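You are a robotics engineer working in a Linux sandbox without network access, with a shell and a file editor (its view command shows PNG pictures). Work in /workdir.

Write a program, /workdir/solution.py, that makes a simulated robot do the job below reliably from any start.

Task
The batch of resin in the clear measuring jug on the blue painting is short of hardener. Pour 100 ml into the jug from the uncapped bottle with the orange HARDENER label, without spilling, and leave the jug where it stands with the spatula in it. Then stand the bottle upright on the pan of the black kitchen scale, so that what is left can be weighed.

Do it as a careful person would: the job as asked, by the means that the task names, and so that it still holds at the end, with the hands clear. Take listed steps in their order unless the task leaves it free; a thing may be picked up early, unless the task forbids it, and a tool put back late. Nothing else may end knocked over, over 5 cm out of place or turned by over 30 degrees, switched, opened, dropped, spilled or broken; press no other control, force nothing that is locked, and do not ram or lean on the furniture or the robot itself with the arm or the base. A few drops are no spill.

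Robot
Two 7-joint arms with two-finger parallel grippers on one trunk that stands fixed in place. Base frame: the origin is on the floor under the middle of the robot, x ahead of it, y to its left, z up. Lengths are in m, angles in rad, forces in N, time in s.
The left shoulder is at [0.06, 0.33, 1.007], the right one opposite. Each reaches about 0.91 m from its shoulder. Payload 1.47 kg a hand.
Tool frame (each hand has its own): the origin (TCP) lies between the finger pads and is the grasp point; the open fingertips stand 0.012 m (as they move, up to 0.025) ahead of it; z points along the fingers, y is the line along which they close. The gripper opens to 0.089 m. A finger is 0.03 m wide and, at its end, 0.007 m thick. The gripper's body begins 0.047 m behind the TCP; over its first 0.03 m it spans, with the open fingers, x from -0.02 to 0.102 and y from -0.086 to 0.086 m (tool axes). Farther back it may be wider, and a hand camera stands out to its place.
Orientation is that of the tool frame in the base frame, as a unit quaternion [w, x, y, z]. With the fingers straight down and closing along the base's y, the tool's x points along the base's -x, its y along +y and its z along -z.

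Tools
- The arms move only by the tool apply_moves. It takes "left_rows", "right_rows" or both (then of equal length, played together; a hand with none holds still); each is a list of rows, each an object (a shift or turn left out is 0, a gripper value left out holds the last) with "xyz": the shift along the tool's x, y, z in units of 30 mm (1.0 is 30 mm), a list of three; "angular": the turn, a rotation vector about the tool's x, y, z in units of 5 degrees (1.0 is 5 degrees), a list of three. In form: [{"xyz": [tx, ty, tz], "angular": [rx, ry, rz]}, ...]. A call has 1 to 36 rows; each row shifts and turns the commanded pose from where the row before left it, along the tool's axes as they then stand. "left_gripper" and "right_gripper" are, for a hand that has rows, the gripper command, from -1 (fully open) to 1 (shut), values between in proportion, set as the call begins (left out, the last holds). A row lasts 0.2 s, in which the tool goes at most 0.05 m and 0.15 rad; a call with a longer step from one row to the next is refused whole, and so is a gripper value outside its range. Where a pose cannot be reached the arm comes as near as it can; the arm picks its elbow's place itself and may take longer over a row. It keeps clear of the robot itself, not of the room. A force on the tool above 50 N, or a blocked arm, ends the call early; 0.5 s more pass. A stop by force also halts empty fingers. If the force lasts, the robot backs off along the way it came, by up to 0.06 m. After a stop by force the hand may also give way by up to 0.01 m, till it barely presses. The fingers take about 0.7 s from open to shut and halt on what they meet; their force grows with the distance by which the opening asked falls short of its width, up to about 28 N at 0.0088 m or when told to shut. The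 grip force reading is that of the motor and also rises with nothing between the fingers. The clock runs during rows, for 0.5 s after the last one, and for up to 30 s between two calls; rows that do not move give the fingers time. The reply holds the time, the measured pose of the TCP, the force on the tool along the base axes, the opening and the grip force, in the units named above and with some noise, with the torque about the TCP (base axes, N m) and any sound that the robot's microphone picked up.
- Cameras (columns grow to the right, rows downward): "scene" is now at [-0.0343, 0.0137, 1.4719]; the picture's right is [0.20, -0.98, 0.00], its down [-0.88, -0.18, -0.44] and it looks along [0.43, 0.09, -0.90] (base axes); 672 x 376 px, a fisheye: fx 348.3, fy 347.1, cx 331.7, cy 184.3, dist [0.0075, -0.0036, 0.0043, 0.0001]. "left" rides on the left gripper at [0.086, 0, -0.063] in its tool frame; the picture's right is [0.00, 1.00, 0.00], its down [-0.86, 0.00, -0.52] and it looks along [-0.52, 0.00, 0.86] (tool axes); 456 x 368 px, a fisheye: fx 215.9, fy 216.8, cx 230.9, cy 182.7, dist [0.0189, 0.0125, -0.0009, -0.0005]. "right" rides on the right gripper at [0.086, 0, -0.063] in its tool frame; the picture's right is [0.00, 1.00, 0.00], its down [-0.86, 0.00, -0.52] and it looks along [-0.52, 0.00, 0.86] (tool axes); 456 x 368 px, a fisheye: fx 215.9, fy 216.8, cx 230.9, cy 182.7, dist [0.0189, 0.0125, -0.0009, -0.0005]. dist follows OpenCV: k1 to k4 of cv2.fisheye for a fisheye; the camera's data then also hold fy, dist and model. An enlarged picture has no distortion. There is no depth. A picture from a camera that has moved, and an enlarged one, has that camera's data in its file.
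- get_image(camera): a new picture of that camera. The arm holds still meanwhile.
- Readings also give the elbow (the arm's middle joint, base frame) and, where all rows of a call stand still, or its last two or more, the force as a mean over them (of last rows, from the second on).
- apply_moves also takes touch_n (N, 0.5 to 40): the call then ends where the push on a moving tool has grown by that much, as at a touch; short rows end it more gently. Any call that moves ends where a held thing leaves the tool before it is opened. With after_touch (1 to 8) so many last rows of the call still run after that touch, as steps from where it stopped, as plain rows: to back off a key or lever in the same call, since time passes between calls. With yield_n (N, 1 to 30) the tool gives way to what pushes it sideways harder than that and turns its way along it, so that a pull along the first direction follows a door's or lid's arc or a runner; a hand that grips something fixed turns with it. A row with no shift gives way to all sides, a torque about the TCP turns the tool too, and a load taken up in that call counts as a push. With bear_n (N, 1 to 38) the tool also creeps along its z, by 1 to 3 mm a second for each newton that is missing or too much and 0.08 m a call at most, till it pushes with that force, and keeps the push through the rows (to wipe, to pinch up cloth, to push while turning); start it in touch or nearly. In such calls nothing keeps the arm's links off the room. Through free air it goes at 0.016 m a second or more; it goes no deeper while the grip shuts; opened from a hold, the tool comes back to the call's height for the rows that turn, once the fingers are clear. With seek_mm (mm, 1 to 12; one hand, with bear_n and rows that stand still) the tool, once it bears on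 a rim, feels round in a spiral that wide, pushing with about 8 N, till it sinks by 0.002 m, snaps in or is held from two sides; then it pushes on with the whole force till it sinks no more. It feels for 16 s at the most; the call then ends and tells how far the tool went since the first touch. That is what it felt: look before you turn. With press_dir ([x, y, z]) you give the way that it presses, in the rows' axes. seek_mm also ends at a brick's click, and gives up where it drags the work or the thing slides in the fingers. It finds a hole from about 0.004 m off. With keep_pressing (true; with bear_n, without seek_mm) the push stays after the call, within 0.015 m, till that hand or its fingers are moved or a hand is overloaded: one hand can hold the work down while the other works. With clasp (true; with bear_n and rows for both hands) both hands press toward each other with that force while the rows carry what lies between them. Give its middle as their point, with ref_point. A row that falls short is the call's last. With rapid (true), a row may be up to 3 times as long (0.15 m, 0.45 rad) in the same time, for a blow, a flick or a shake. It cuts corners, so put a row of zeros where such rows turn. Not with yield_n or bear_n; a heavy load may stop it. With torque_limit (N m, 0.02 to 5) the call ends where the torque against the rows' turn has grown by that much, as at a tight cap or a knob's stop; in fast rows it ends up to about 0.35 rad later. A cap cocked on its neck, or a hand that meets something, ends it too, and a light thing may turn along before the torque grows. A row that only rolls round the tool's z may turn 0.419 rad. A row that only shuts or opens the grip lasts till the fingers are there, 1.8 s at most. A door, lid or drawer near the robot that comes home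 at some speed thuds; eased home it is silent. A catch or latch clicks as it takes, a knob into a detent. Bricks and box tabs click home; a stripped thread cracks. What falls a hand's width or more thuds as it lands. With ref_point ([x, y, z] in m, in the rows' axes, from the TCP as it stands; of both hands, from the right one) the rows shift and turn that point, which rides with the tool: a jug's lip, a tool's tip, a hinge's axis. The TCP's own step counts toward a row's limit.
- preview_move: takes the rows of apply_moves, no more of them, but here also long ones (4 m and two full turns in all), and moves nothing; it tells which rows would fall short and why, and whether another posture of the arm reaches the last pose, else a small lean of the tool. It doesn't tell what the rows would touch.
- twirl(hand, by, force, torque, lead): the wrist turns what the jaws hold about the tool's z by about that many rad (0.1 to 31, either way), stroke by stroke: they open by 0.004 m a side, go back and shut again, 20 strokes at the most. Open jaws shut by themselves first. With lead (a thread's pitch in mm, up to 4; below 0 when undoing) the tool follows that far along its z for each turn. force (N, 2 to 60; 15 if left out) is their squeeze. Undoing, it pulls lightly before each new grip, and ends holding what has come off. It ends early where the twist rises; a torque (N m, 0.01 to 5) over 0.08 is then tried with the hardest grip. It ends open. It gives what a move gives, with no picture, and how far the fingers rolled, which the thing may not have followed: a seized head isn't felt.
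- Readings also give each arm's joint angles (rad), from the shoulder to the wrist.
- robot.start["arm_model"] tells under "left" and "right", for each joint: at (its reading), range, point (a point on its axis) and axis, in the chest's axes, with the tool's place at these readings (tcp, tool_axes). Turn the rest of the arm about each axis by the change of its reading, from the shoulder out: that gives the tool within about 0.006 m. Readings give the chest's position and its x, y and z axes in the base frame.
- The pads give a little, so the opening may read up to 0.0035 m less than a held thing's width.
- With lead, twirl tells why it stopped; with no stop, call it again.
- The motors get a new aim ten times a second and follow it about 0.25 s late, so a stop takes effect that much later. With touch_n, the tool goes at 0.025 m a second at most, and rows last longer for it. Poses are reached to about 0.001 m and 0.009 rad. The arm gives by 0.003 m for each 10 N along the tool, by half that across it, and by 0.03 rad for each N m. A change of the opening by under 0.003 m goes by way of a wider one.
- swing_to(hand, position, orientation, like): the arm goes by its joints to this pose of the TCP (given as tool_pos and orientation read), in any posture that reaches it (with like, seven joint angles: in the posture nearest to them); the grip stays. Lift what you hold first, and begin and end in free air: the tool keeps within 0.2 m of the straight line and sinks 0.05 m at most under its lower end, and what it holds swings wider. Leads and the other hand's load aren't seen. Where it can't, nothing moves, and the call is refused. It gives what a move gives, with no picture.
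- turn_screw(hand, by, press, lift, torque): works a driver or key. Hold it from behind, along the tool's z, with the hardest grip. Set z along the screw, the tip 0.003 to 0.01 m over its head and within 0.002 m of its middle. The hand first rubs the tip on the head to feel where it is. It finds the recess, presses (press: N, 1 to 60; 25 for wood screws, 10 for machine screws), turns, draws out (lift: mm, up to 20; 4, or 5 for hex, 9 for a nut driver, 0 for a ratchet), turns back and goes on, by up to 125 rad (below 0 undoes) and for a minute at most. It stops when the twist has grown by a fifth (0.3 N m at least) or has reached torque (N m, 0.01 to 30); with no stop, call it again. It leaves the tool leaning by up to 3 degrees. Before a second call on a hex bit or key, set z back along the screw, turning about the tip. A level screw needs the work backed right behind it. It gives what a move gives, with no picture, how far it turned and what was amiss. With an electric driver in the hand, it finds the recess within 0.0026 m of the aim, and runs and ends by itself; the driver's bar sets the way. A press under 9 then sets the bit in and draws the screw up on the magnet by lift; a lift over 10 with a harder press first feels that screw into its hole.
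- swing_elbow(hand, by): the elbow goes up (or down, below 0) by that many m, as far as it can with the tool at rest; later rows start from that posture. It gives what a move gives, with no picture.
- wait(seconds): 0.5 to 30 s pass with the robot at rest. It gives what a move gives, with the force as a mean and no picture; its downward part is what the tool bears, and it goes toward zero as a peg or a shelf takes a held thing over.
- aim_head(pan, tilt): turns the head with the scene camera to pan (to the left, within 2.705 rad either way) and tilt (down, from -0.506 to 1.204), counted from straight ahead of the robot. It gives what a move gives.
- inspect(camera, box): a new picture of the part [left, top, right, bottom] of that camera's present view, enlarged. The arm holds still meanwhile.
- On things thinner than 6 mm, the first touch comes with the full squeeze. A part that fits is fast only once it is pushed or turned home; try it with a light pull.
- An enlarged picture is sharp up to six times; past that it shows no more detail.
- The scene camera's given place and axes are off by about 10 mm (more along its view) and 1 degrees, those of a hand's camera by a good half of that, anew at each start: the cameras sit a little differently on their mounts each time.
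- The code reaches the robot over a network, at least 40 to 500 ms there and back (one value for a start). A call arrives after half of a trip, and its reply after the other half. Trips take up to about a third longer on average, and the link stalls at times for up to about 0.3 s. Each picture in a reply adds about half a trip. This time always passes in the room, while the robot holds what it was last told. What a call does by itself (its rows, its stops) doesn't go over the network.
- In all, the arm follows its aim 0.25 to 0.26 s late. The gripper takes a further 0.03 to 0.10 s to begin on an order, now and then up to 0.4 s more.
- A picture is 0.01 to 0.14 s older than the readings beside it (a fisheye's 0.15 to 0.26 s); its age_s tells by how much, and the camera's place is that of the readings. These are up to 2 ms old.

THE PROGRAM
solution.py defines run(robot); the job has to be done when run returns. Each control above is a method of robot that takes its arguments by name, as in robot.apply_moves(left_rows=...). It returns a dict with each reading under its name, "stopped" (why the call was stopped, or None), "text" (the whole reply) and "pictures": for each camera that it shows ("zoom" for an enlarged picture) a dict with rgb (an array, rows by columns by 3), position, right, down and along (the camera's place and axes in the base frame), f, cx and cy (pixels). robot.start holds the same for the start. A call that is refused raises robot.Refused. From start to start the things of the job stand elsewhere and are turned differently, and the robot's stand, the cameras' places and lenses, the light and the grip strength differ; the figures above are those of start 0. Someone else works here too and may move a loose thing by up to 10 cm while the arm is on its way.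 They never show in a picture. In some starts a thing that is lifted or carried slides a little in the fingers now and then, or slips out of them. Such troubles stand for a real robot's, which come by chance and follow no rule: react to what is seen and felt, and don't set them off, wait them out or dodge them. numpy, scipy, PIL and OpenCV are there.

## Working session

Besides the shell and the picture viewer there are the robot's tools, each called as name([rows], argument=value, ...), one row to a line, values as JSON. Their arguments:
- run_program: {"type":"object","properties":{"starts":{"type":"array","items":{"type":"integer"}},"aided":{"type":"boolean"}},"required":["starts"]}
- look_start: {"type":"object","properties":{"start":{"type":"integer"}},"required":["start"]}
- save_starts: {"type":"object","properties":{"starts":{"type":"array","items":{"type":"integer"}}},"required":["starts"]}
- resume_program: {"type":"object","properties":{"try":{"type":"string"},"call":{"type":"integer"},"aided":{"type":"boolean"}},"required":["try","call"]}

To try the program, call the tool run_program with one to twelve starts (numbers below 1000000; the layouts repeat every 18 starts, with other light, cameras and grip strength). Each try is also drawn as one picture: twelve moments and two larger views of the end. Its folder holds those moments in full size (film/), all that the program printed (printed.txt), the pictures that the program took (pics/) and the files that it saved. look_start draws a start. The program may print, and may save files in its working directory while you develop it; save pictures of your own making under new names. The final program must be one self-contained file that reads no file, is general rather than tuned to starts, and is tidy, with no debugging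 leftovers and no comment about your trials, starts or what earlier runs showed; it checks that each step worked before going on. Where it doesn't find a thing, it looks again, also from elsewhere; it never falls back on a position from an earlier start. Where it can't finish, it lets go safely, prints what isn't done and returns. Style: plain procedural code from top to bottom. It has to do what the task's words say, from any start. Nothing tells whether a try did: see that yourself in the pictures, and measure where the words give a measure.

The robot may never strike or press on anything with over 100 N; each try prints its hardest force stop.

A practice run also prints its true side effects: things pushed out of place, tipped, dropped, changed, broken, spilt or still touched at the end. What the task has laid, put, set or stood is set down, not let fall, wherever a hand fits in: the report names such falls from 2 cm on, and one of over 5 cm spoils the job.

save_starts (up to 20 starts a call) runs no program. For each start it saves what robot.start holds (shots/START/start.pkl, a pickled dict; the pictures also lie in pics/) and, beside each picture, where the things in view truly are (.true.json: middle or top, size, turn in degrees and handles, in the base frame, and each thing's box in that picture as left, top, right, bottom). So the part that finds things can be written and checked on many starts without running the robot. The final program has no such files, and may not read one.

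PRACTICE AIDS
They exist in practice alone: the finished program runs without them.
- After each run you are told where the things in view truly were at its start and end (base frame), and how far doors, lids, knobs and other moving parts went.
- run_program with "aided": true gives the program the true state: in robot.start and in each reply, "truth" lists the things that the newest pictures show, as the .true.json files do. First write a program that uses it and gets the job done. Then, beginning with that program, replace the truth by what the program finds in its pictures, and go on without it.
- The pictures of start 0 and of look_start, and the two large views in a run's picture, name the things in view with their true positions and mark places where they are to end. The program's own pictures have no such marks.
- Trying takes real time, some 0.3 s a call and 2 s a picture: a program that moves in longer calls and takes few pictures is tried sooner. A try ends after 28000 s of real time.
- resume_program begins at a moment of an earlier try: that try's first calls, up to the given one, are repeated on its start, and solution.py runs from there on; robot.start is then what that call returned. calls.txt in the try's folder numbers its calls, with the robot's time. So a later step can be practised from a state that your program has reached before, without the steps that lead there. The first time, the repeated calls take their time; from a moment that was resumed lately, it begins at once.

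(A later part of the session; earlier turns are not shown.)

```bash
cd /workdir; cat dev/mk.sh; cat dev/dryhead.py; cat dev/r6.py; cat dev/r7.py
```

```text
#!/bin/bash
cat "$@" > /workdir/solution.py

# ---- dry run with an empty hand
np.set_printoptions(precision=2, suppress=True, linewidth=200)
_log = open("log.txt", "a")
import builtins
def print(*a): builtins.print(*a, file=_log, flush=True)
def J(job, tag): print(tag.ljust(10), np.array(job.reply["left_joint angles"]), np.array(job.reply["left_elbow"]), np.array(job.reply["left_tool_pos"]))
def pieces(job, place, axes, n, tag):
    start, start_axes = job.aim["left"]
    turn = turn_between(start_axes, axes)
    seconds = np.pi / 2 * max(np.linalg.norm(place - start) / .12, np.linalg.norm(turn) / 0.4)
    shares = eased(int(np.clip(math.ceil(seconds / 0.2), 2, 36)))
    poses = [(start + (place - start) * s, start_axes @ Rotation.from_rotvec(turn * s).as_matrix()) for s in shares]
    for k in range(0, len(poses), n):
        ok = follow(job, poses[k:k + n]); J(job, tag + ("" if ok else "!"))
        if not ok: return False
    return True
def run(robot):
    job = SimpleNamespace(robot=robot, reply=robot.start, mount={}, shift={}, holding=False, poured=0.0,
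                          aim={hand: pose_of(robot.start, hand) for hand in ("left", "right")})
    T = {t["name"]: t for t in robot.start["truth"]}
    rng = np.random.default_rng(int(robot.start["pictures"]["scene"]["rgb"].sum()))
    ring = np.array(T["hardener bottle"]["centre"]) + [0, 0, .076]
    pan = np.array(T["kitchen scale pan"]["top"]); job.rim = pan + [.005, .6935, .201] + rng.normal(0, .002, 3)
    job.held = side_grip(0).T @ (UP * (RING_HEIGHT - GRIP_HEIGHT) + rng.normal(0, .002, 3) * [1, 0, 1])
    out = []
    def K(tag, ok=True):
        q = job.reply["left_joint angles"]; out.append("%s%s %.1f,%.1f,%.1f/%.2f" % (tag, "" if ok else "!", q[0], q[1], q[2], q[5]))
    def E():
        p, R = pose_of(job.reply, "left"); out.append("e%.1fmm %.2fdeg" % (np.linalg.norm(p - job.aim["left"][0]) * 1000, tilt_of(R) - tilt_now(job)))
    def grasp(n):
        for rep in range(n):
            for b, u in ((.09, .17), (.06, .09), (.035, .05)): ok = move(job, *over_bottle(ring, b, u))
            ok = move(job, *over_bottle(ring, 0, 0), speed=.04)
            if rep in (0, n - 1): K("grasp", ok)
            if rep < n - 1: move(job, *over_bottle(ring, 0, .03)); move(job, *over_bottle(ring, 0, 0)); back_away(job)
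        for u in (.03, .07, .13): ok = move(job, *over_bottle(ring, 0, u), speed=.06)
    def pour(tilts):
        K("beside", move(job, *pour_pose(job.rim, job.held, 0)))
        tip_over_jug(job); K("ready"); E()
        for n, tilt in enumerate(tilts):
            ok = follow_tilts(job, [*np.linspace(READY_TILT, tilt - 5, 7)[1:], *np.linspace(tilt - 5, tilt, 7)[1:], *[tilt] * 7])
            if n == len(tilts) - 1: K("peak", ok); E()
            stop_flow(job)
        t = job.reply["time_s"]; right_bottle(job); K("up %.1fs" % (job.reply["time_s"] - t))
    for hand in ("left", "right"): move(job, lookouts(hand)[0], FINGERS_DOWN, hand, speed=.2)
    move(job, lookouts("left")[1], speed=.2); move(job, lookouts("left")[0], speed=.2)
    swing_over_bottle(job, ring); K("swing")
    grasp(4); pour((87,))
    for h in (.13, .035, 0): move(job, *over_bottle(ring, 0, h))
    K("home"); back_away(job); grasp(1); pour((87, 88, 88, 87, 86, 86, 90))
    axes = side_grip(yaw_toward(pan))
    for h in (.11, .035, .0): ok = move(job, pan + UP * (RING_HEIGHT + h) - axes @ job.held, axes)
    K("pan", ok); out.append(str(np.array(job.reply["left_elbow"])))
    back_away(job); withdraw(job); K("end")
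    print(" | ".join(out))
def run(robot):
    job = SimpleNamespace(robot=robot, reply=robot.start, mount={}, shift={}, holding=False, poured=0.0,
                          aim={hand: pose_of(robot.start, hand) for hand in ("left", "right")})
    T = {t["name"]: t for t in robot.start["truth"]}
    ring = np.array(T["hardener bottle"]["centre"]) + [0, 0, .076]
    pan = np.array(T["kitchen scale pan"]["top"]); job.rim = pan + [.005, .6935, .201]
    job.held = side_grip(0).T @ (UP * (RING_HEIGHT - GRIP_HEIGHT))
    def K(tag): print(tag.ljust(7), np.round(job.reply["left_joint angles"], 2), np.array(job.reply["left_elbow"]), job.reply["time_s"])
    for hand in ("left", "right"): move(job, lookouts(hand)[0], FINGERS_DOWN, hand, speed=.2)
    swing_over_bottle(job, ring); move(job, *over_bottle(ring, 0, .13)); K("lift")
    for j2 in (-1.1, -1.25):
        P = [1.6, j2, -0.55, 2.35, -1.4, 1.2, 1.1], 1
        print("want   ", joint_angles(robot.start, *pour_pose(job.rim, job.held, 0), P))
        swing(job, *pour_pose(job.rim, job.held, 0), P); K("out")
        follow_tilts(job, READY_TILT * eased(32)); K("ready")
        follow_tilts(job, [*np.linspace(READY_TILT, 83, 7)[1:], *np.linspace(83, 88, 7)[1:], *[88] * 7]); K("peak")
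        stop_flow(job); follow_tilts(job, tilt_now(job) * (1 - eased(32))); K("up")
        swing(job, *over_bottle(pan + UP * RING_HEIGHT, 0, .11), ELBOW_ON_TOP); K("pan")
        move(job, *over_bottle(pan + UP * RING_HEIGHT, 0, 0)); K("down"); move(job, *over_bottle(pan + UP * RING_HEIGHT, 0, .11))
```

```bash
cd /workdir; sed -n 262,372p dev/main.py; diff dev/main_v7.py dev/main.py
```

```text
    shift, contrast = np.zeros(3), 0.0
    for step, n, width in ((0.0015, 16, 3.0), (0.0003, 7, 1.2)):
        shifts = shift + np.mgrid[-n:n + 1, -n:n + 1, -n:n + 1].reshape(3, -1).T * step
        pixels = project(mount, np.array(points) - shifts[:, None])
        outside, inside = (ndimage.map_coordinates(bright, (pixels + way * width * np.array(outward)).T[::-1], order=1)
                           for way in (1, -1))
        contrasts = np.clip(outside - inside, -0.3, 1).mean(axis=0)
        shift, contrast = shifts[contrasts.argmax()], contrasts.max()
    return shift if contrast > 0.35 else None


# ---------------------------------------------------------------- moving and feeling

def pose_of(reply, hand):
    w, x, y, z = reply[hand + "_orientation"]
    return np.array(reply[hand + "_tool_pos"]), Rotation.from_quat([x, y, z, w]).as_matrix()


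def wait(job, seconds):
    for _ in range(4):
        try:
            job.reply = job.robot.wait(seconds=seconds)
            return
        except job.robot.Refused as refusal:
            print("A wait was refused:", refusal)
    raise RuntimeError("the robot does not answer")


def arrived(job, hand, place, axes):
    """Whether the hand's last move got to its pose without a stop. If not, it goes on from where it really is."""
    true_place, true_axes = pose_of(job.reply, hand)
    there = (not job.reply["stopped"] and np.linalg.norm(true_place - place) < 0.007
             and np.linalg.norm(turn_between(true_axes, axes)) < 0.03)
    job.aim[hand] = (place, axes) if there else (true_place, true_axes)
    return there


def follow(job, poses, hand="left", **options):
    """Go through the poses, one to a row. Tells whether the hand got to the last without a stop."""
    place, axes = job.aim[hand]
    rows = []
    for next_place, next_axes in poses:
        rows.append({"xyz": (axes.T @ (next_place - place) / 0.03).tolist(),
                     "angular": (np.degrees(turn_between(axes, next_axes)) / 5).tolist()})
        place, axes = next_place, next_axes
    try:
        job.reply = job.robot.apply_moves(**{hand + "_rows": rows}, **options)
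    except job.robot.Refused as refusal:
        print("A move was refused:", refusal)
        wait(job, 0.5)
    return arrived(job, hand, place, axes)


def move(job, place, axes=None, hand="left", speed=0.12, **options):
    """Go straight to a pose, starting and ending gently. Tells whether the hand got there without a stop."""
    start, start_axes = job.aim[hand]
    turn = turn_between(start_axes, start_axes if axes is None else axes)
    seconds = np.pi / 2 * max(np.linalg.norm(place - start) / speed, np.linalg.norm(turn) / 0.4)
    shares = eased(int(np.clip(math.ceil(seconds / 0.2), 2, 36)))
    poses = [(start + (place - start) * s, start_axes @ Rotation.from_rotvec(turn * s).as_matrix()) for s in shares]
    return follow(job, poses, hand, **options)


def move_or_fail(job, place, axes=None, hand="left", speed=0.12):
    axes = job.aim[hand][1] if axes is None else axes
    if not move(job, place, axes, hand, speed) and (job.reply["stopped"] or not move(job, place, axes, hand, speed)):
        raise RuntimeError(f"the {hand} hand did not get to {np.round(place, 2)}")


def swing(job, place, axes, posture):
    """Take the left arm by its joints to a pose in free air. Tells whether it got there."""
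    x, y, z, w = Rotation.from_matrix(axes).as_quat()
    like = joint_angles(job.robot.start, place, axes, posture)
    try:
        job.reply = job.robot.swing_to(hand="left", position=place.tolist(), orientation=[w, x, y, z],
                                       like=like.tolist())
    except job.robot.Refused as refusal:
        print("A swing was refused:", refusal)
        return False
    return arrived(job, "left", place, axes)


def set_opening(job, opening):
    follow(job, [job.aim["left"]] * 5, left_gripper=1 - 2 * opening / FULL_OPENING)


def weigh(job, seconds):
    """The mass that the left hand bears (g)."""
    count = math.ceil(seconds / 15)
    forces = []
    for _ in range(count):
        wait(job, seconds / count)
        forces.append(job.reply["left_mean force"][2])
    return -np.mean(forces) / 0.00981


# ---------------------------------------------------------------- looking

def picture(job, camera, half=None):
    """A new picture, with a hand camera at its true place. With half, so many pixels round its middle, enlarged."""
    if half is None:
        pic = job.robot.get_image(camera=camera)["pictures"][camera]
    else:
        row, column = (size // 2 for size in job.robot.start["pictures"][camera]["rgb"].shape[:2])
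        box = [column - half, row - half, column + half, row + half]
        pic = job.robot.inspect(camera=camera, box=box)["pictures"]["zoom"]
    if camera in job.shift:
        pic = dict(pic, position=pic["position"] + job.aim[camera][1] @ job.shift[camera])
    return pic


12c12
< from scipy import ndimage
---
> from scipy import ndimage, optimize
35,36c35,39
< # Joint angles of the posture in which the wrist has room to tip the bottle.
< WRIST_ON_TOP = [0.8, -0.2, 0.0, 2.2, -1.8, 0.6, 2.1]
---
> 
> # Postures of the left arm: rough joint angles, and which joint keeps its angle. The elbow is on top for reaching,
> # and out to the side for pouring. That keeps the wrist bent; a straight wrist may flip over and run into its stops.
> ELBOW_ON_TOP = [0.8, -0.3, 0.0, 2.0, -0.9, 0.7, 1.1], 2
> ELBOW_OUT = [1.6, -1.1, -0.55, 2.35, -1.4, 1.2, 1.1], 1
44,45d46
< # The elbow's height before tipping (m). From higher up, the wrist would straighten on the way and might flip over.
< POUR_ELBOW = 1.19
96a98,118
> def left_tool_pose(start, angles):
>     """The left tool's pose at these joint angles."""
>     arm, chest = start["arm_model"]["left"], np.array(start["chest axes"]).T
>     place, axes = np.array(arm["tcp"]), np.array(arm["tool_axes"]).T
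>     for joint in reversed(range(len(angles))):
>         turn = Rotation.from_rotvec(np.multiply(arm["axis"][joint], angles[joint] - arm["at"][joint])).as_matrix()
>         place, axes = arm["point"][joint] + turn @ (place - arm["point"][joint]), turn @ axes
>     return start["chest position"] + chest @ place, chest @ axes
> 
> 
> def joint_angles(start, place, axes, posture):
>     """The left arm's joint angles for a pose, in a posture."""
>     rough, kept = posture
> 
>     def errors(angles):
>         at, turned = left_tool_pose(start, angles)
>         return [*(at - place) * 100, *turn_between(axes, turned) * 30, angles[kept] - rough[kept]]
> 
>     return optimize.least_squares(errors, rough).x
> 
> 
267a290,298
> def arrived(job, hand, place, axes):
>     """Whether the hand's last move got to its pose without a stop. If not, it goes on from where it really is."""
>     true_place, true_axes = pose_of(job.reply, hand)
>     there = (not job.reply["stopped"] and np.linalg.norm(true_place - place) < 0.007
>              and np.linalg.norm(turn_between(true_axes, axes)) < 0.03)
>     job.aim[hand] = (place, axes) if there else (true_place, true_axes)
>     return there
> 
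> 
281,285c312
<     true_place, true_axes = pose_of(job.reply, hand)
<     arrived = (not job.reply["stopped"] and np.linalg.norm(true_place - place) < 0.007
<                and np.linalg.norm(turn_between(true_axes, axes)) < 0.03)
<     job.aim[hand] = (place, axes) if arrived else (true_place, true_axes)
<     return arrived
---
>     return arrived(job, hand, place, axes)
304,305c331,332
< def swing(job, place, axes):
<     """Bring the empty left hand to a pose high over the bench, in the posture that suits pouring."""
---
> def swing(job, place, axes, posture):
>     """Take the left arm by its joints to a pose in free air. Tells whether it got there."""
307,315c334,341
<     for detour in ([0, 0, 0], [-0.05, 0.05, 0], [-0.05, 0.1, 0.05]):
<         try:
<             job.reply = job.robot.swing_to(hand="left", position=(place + detour).tolist(),
<                                            orientation=[w, x, y, z], like=WRIST_ON_TOP)
<         except job.robot.Refused:
<             continue
<         job.aim["left"] = pose_of(job.reply, "left")
<         return
<     raise RuntimeError("the left arm finds no way to the bottle")
---
>     like = joint_angles(job.robot.start, place, axes, posture)
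>     try:
>         job.reply = job.robot.swing_to(hand="left", position=place.tolist(), orientation=[w, x, y, z],
>                                        like=like.tolist())
>     except job.robot.Refused as refusal:
>         print("A swing was refused:", refusal)
>         return False
>     return arrived(job, "left", place, axes)
459a486,493
> def swing_over_bottle(job, ring):
>     """Bring the empty left hand from its lookout to high over the bottle."""
>     place, axes = over_bottle(ring, 0.09, 0.27)
>     detours = [0, 0, 0], [-0.05, 0.05, 0], [-0.05, 0.1, 0.05], [0, 0.2, 0.05]
>     if not any(swing(job, place + detour, axes, ELBOW_ON_TOP) for detour in detours):
>         raise RuntimeError("the left arm finds no way to the bottle")
> 
> 
541c575
<             swing(job, *over_bottle(ring, 0.09, 0.27))
---
>             swing_over_bottle(job, ring)
575c609,611
<     """Bring the bottle upright beside the jug."""
---
>     """Bring the bottle upright beside the jug, if it is tipped."""
>     if tilt_now(job) < 2:
>         return
577,580c613
<     for _ in range(3):
<         if tilt_now(job) > 2:
<             follow_tilts(job, tilt_now(job) * (1 - eased(32)))
<     if tilt_now(job) > 2:
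---
>     if not any(follow_tilts(job, tilt_now(job) * (1 - eased(32))) for _ in range(3)):
581a615
>     swing(job, *job.aim["left"], ELBOW_ON_TOP)
606,608c640
<     excess = job.reply["left_elbow"][2] - POUR_ELBOW
<     if excess > 0.01:
<         job.reply = job.robot.swing_elbow(hand="left", by=-excess)
---
>     swing(job, *job.aim["left"], ELBOW_OUT)
747c779
<         swing(job, *over_bottle(ring, 0.09, 0.27))
---
>         swing_over_bottle(job, ring)
```

```bash
cd /workdir; cat dev/spy.py; cat dev/fault2.py; cat dev/kin.py; cat dev/k7.py; cat dev/k8.py; ls runs | tail -30
```

```text
# ---- practice wrapper
import builtins, pickle, time as _time
np.set_printoptions(precision=1, suppress=True, linewidth=200)
_log = open("log.txt", "a"); _T = {}; _DATA = []; _t0 = _time.time()
def print(*a): builtins.print(*a, file=_log, flush=True)
_J = []
def _note(r):
    for t in r.get("truth") or []: _T[t["name"]] = t
class _Spy:
    def __init__(s, r): s.r = r; s.start = r.start; s.Refused = r.Refused; _note(r.start)
    def __getattr__(s, name):
        def call(**kw):
            t = _time.time(); r = getattr(s.r, name)(**kw); _note(r)
            if "time_s" in r: _T["t"] = r["time_s"]
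            if r.get("stopped"): print("  STOP", name, r["stopped"][:70], _T["t"], r.get("left_ft_force"))
            if _time.time() - t > 100: print("  slow call", name, round(_time.time() - t))
            for l in r["text"].split("\n"):
                if "sound" in l or "thud" in l: print("  SOUND", l[:100])
            return r
        return call
_fc = find_circle
def find_circle(pic, image, radius, gap, near, reach, rise, axes=np.eye(3)):
    c, sc = _fc(pic, image, radius, gap, near, reach, rise, axes)
    hand = not np.allclose(axes, np.eye(3)); err = ""
    if radius == RIM_RADIUS and "measuring jug" in _T: err = (c - np.array(_T["measuring jug"]["centre"]) - [.002, -.0175, .07]) * 1000
    elif "hardener bottle" in _T and not hand: err = (c - np.array(_T["hardener bottle"]["centre"]) - [0, 0, .076]) * 1000
    line = np.round(grip_error(c) * 1000 / 2.5).tolist() if hand else None
    if hand and line == _T.get("line") and sc > .35: pass
    elif hand: _T["line"] = line; print("  held", round(float(sc), 2), grip_error(c) * 1000, "tilt", _T.get("hardener bottle", {}).get("tilt"), "open", _J[0].reply["left_opening"], _J[0].reply["left_finger_force"], _T.get("t"))
    else: print("  rim" if radius == RIM_RADIUS else "  ring", round(float(sc), 2), np.round(c * 1000), "err", err, _T.get("t"))
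    _DATA.append(("circle", pic, radius, near, reach, rise, axes, c, sc))
    return c, sc
_fp = find_pan
def find_pan(pic, near, reach):
    c = _fp(pic, near, reach); _DATA.append(("pan", pic, near, reach, c))
    print("  pan", None if c is None else np.round(c * 1000), "err", (c - _T["kitchen scale pan"]["top"]) * 1000 if c is not None and "kitchen scale pan" in _T else "", _T.get("t"))
    return c
_ph = prepare_hand
def prepare_hand(job, hand):
    _J[:] = [job]; _ph(job, hand); print("  shift", hand, job.shift[hand] * 1000)
_fo = follow
def follow(job, poses, hand="left", **o):
    ok = _fo(job, poses, hand, **o); p, R = pose_of(job.reply, hand)
    if not ok and not job.reply["stopped"]: print("  SHORT", hand, np.round(poses[-1][0] * 1000), (p - poses[-1][0]) * 1000, np.degrees(turn_between(R, poses[-1][1])), job.reply[hand + "_joint angles"])
    if hand == "left" and job.holding and tilt_of(R) > 75: print("  peak", round(tilt_of(poses[-1][1]), 2), round(tilt_of(R), 2), (p - poses[-1][0]) * 1000, job.reply["left_joint angles"], _T.get("t"))
    return ok
_we = weigh
def weigh(job, s):
    m = _we(job, s)
    if s < 10: print("  weigh", s, round(m, 1), _T.get("t"))
    return m
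_run = run
def run(robot):
    _run(_Spy(robot))
    pickle.dump(_DATA, open("data.pkl", "wb"))
    pic = robot.get_image(camera="right")["pictures"]["right"]
    pans = [e[-1] for e in _DATA if e[0] == "pan" and e[-1] is not None]
    if pans:
        u, v = project(pic, pans[-1] - [.05, 0, 0])
        z = robot.inspect(camera="right", box=[int(u - 55), int(v - 55), int(u + 55), int(v + 55)])["pictures"]["zoom"]
        cv2.imwrite("display.png", z["rgb"][::-1, ::-1, ::-1])

# ---- fault injection
_N = {}
def _count(k): _N[k] = _N.get(k, 0) + 1; return _N[k]
def _say(what, v): print("  INJECT", what); return v
_run2 = run
def run(robot):
    global find_pan, jug_side_changed, find_ring, check_grip, dip
    b = [t for t in robot.start["truth"] if t["name"] == "hardener bottle"][0]["centre"]
    case = {515: "A", 525: "B", 461: "C"}.get(round(b[0] * 1000), "")
    fp, jc, cg, dp = find_pan, jug_side_changed, check_grip, dip
    def dip(job, tilt):
        r = dp(job, tilt); _count("dip"); return r
    if case == "A":
        def find_pan(pic, near, reach):
            c = fp(pic, near, reach)
            if pic.get("model") != "fisheye" and _count("zoom") == 1: return _say("pan off", c + [0, .05, 0])
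            return c
    if case == "B":
        def jug_side_changed(a, b):
            return _say("changed", True) if _N.get("dip") == 1 and _count("once") == 2 else jc(a, b)
        def find_pan(pic, near, reach):
            if _count("pan") == 3: return _say("no pan", None)
            return fp(pic, near, reach)
    if case == "C":
        def check_grip(job):
            return _say("slid", cg(job) and False) if _N.get("dip") == 2 and _count("once") == 2 else cg(job)
    _run2(robot)
import sys; sys.path.insert(0,'/workdir/dev')
from lib import *
def arm_of(start, hand):
    m = start["arm_model"][hand]
    C = np.array(start["chest axes"], float).T
    o = np.array(start["chest position"], float)
    ax = np.array(m["axis"]) @ C.T
    U,_,Vt = np.linalg.svd(C @ np.array(m["tool_axes"]).T)
    return dict(at=np.array(m["at"]), range=np.array(m["range"]), point=np.array(m["point"]) @ C.T + o,
                axis=ax/np.linalg.norm(ax,axis=1)[:,None], tcp=C @ np.array(m["tcp"]) + o, R=U@Vt)
def rodr(a, t):
    K = np.array([[0, -a[2], a[1]], [a[2], 0, -a[0]], [-a[1], a[0], 0]])
    return np.eye(3) + math.sin(t) * K + (1 - math.cos(t)) * K @ K
def fk(A, q):
    R = np.eye(3); t = np.zeros(3); P = []; W = []
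    for i in range(7):
        P.append(R @ A["point"][i] + t); W.append(R @ A["axis"][i])
        Q = rodr(A["axis"][i], q[i] - A["at"][i])
        t = R @ (A["point"][i] - Q @ A["point"][i]) + t
        R = R @ Q
    return R @ A["tcp"] + t, R @ A["R"], np.array(P), np.array(W)
def ik(A, p, R, q, it=100):
    q = np.array(q, float)
    for _ in range(it):
        p1, R1, P, W = fk(A, q)
        e = np.r_[p - p1, 0.3*Rot.from_matrix(R @ R1.T).as_rotvec()]
        if np.linalg.norm(e) < 1e-4: return q, True
        J = np.r_[np.cross(W, p1 - P).T, 0.3*W.T]
        dq = J.T @ np.linalg.solve(J @ J.T + 1e-4 * np.eye(6), e)
        dq *= min(1, 0.3 / np.abs(dq).max())
        q = np.clip(q + dq, A["range"][:, 0] + 0.02, A["range"][:, 1] - 0.02)
    return q, False
if __name__ == '__main__':
    np.set_printoptions(precision=2, suppress=True, linewidth=200)
    s = pickle.load(open('/workdir/shots/0/start.pkl', 'rb'))
    A = arm_of(s, 'left')
    s4 = pickle.load(open('/workdir/shots/17/start.pkl', 'rb'))
    print(fk(A, s4['left_joint angles'])[:2], s4['left_tool_pos'])
    print(fk(A, np.zeros(7)))
    for k in range(18):
        d=pickle.load(open(f'/workdir/shots/{k}/start.pkl', 'rb')); print(k, d['left_joint angles'], d['right_joint angles'])
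    rng = np.random.default_rng(0)
    p = np.array([0.55, -0.1, 0.97]); R = side_R(-0.6, 0.3)
    out = []
    for k in range(60):
        q, ok = ik(A, p, R, rng.uniform(A['range'][:, 0], A['range'][:, 1]))
        if ok:
            P = fk(A, q)[2]
            if P[3][2] > 1.15: out.append((q, P[3], P[4]))
    for q, e, w in sorted(out, key=lambda a: a[0][4]): print(q, e, w)
from kin import *
exec(open('/workdir/dev/main.py').read())
np.set_printoptions(precision=2, suppress=True, linewidth=220)
s = pickle.load(open('/workdir/shots/1/start.pkl', 'rb')); A = arm_of(s, 'left')
held = side_grip(0).T @ (UP * (RING_HEIGHT - GRIP_HEIGHT))
SH=np.array([.06,.33,1.007])
def swivel(q):
    P=fk(A,q)[2]; u=unit(P[4]-SH); e=P[3]-SH; e-=u*(e@u); up=unit(UP-u*u[2]); left=np.cross(up,u)
    return math.degrees(math.atan2(e@left,e@up))
def at_swivel(p,R,sw,q):
    for _ in range(60):
        q,ok=ik(A,p,R,q)
        d=sw-swivel(q)
        if abs(d)<1 or not ok: break
        p1,R1,P,W=fk(A,q); n=np.linalg.svd(np.r_[np.cross(W,p1-P).T,W.T])[2][-1]
        g=(swivel(q+n*.01)-swivel(q))/.01
        q=q+n*np.clip(d/g,-.2,.2)
    return q,ok
if __name__=='__main__':
  for name,(p,R) in {'b12':over_bottle(np.array([.596,.105,1.027]),0,0),'b2':over_bottle(np.array([.577,-.136,1.027]),0,0),'b17':over_bottle(np.array([.461,.109,1.027]),0,0),
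      'pan2':over_bottle(np.array([.538,-.32,1.045]),0,0),'pan1':over_bottle(np.array([.488,-.37,1.045]),0,0),'pan17':over_bottle(np.array([.438,-.27,1.045]),0,0)}.items():
    print(name)
    for sw in (-30,-15,0,15,30,45,60):
        q,ok=at_swivel(p,R,sw,np.array([1.2,.1,-.4,1.9,-1.5,.5,1.5])); P=fk(A,q)[2]
        print('  ',sw,ok,q,P[3],P[4])
  for q in ([1.34,.81,-.58,1.41,-.26,0,.73],[1.25,.16,-.55,1.88,-1.11,.28,1.34],[1.54,-.22,-.57,1.88,-1.02,.71,1.12],[1.16,-.84,-.46,2.35,-1.15,.82,.99],[1.63,-1.06,-.6,2.32,-1.43,1.21,1.1],[1.31,-1.69,-1.12,2.6,-1.49,.52,1.5]): print(q,round(swivel(np.array(q))))
from k7 import *
from scipy.optimize import least_squares
import time
def tool_pose(start, angles):
    arm = start["arm_model"]["left"]
    place, axes = np.array(arm["tcp"]), np.array(arm["tool_axes"]).T
    for joint in reversed(range(7)):
        turn = Rotation.from_rotvec(np.multiply(arm["axis"][joint], angles[joint] - arm["at"][joint])).as_matrix()
        place, axes = arm["point"][joint] + turn @ (place - arm["point"][joint]), turn @ axes
    return place + start["chest position"], axes
def posture(place, axes, like, w):
    def errors(q):
        p,a=tool_pose(s,q)
        return np.concatenate([(p-place)*100, turn_between(axes,a)*30, (q-like)*w])
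    return least_squares(errors, like).x
TOP=np.array([0.7,-0.2,0,2.0,-1.0,0.7,1.2]); LOW=np.array([1.5,-1.06,-0.55,2.35,-1.35,1.2,1.1])
def dev(a,b):
    ps=[fk(A,a+(b-a)*t) for t in np.linspace(0,1,21)]; p0,p1=ps[0][0],ps[-1][0]
    d=np.array([p[0]-(p0+(p1-p0)*t) for p,t in zip(ps,np.linspace(0,1,21))])
    tilt=max(math.degrees(math.acos(min(1,(p[1]@side_grip(0).T@UP)[2]))) for p in ps)
    return 'lo %s hi %s tilt %.0f'%(np.round(d.min(0)*100),np.round(d.max(0)*100),tilt)
for b,j in (([.596,.105],[.543,.423]),([.577,-.136],[.543,.373]),([.461,.109],[.443,.423]),([.543,-.224],[.493,.323]),([.458,-.049],[.443,.423]),([.553,.055],[.493,.373])):
    ring=np.array(b+[1.027]); rim=np.array(j+[1.079]); t=time.time()
    q0=posture(*over_bottle(ring,.09,.27),TOP,np.array([.1,0,1,0,0,0,0])+.02); t=time.time()-t
    q1=posture(*over_bottle(ring,0,.13),TOP,np.array([.1,0,1,0,0,0,0])+.02)
    q2=posture(*pour_pose(rim,held,0),TOP,np.array([.1,0,1,0,0,0,0])+.02)
    q3=posture(*pour_pose(rim,held,0),LOW,1)
    q4=posture(*over_bottle(rim-[.005,.6935,.034],0,.11),TOP,np.array([.1,0,1,0,0,0,0])+.02)
    print(b,round(t,2),'swing',q0,round(swivel(q0)),'low',q3,round(swivel(q3)),fk(A,q3)[2][3],'pan',q4)
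    print('    lift->low',dev(q1,q3),'| in place',dev(q2,q3),'| low->pan',dev(q3,q4))
019_start110
019_start111
019_start112
019_start113
020_start37
020_start39
020_start53
021_start0
021_start1
021_start37
022_start37
023_start37
024_start0
024_start37
024_start7
024_start8
025_start12
025_start14
025_start17
025_start2
025_start4
025_start9
026_start12
026_start2
027_start12
027_start14
027_start17
027_start2
028_start14
028_start17
```

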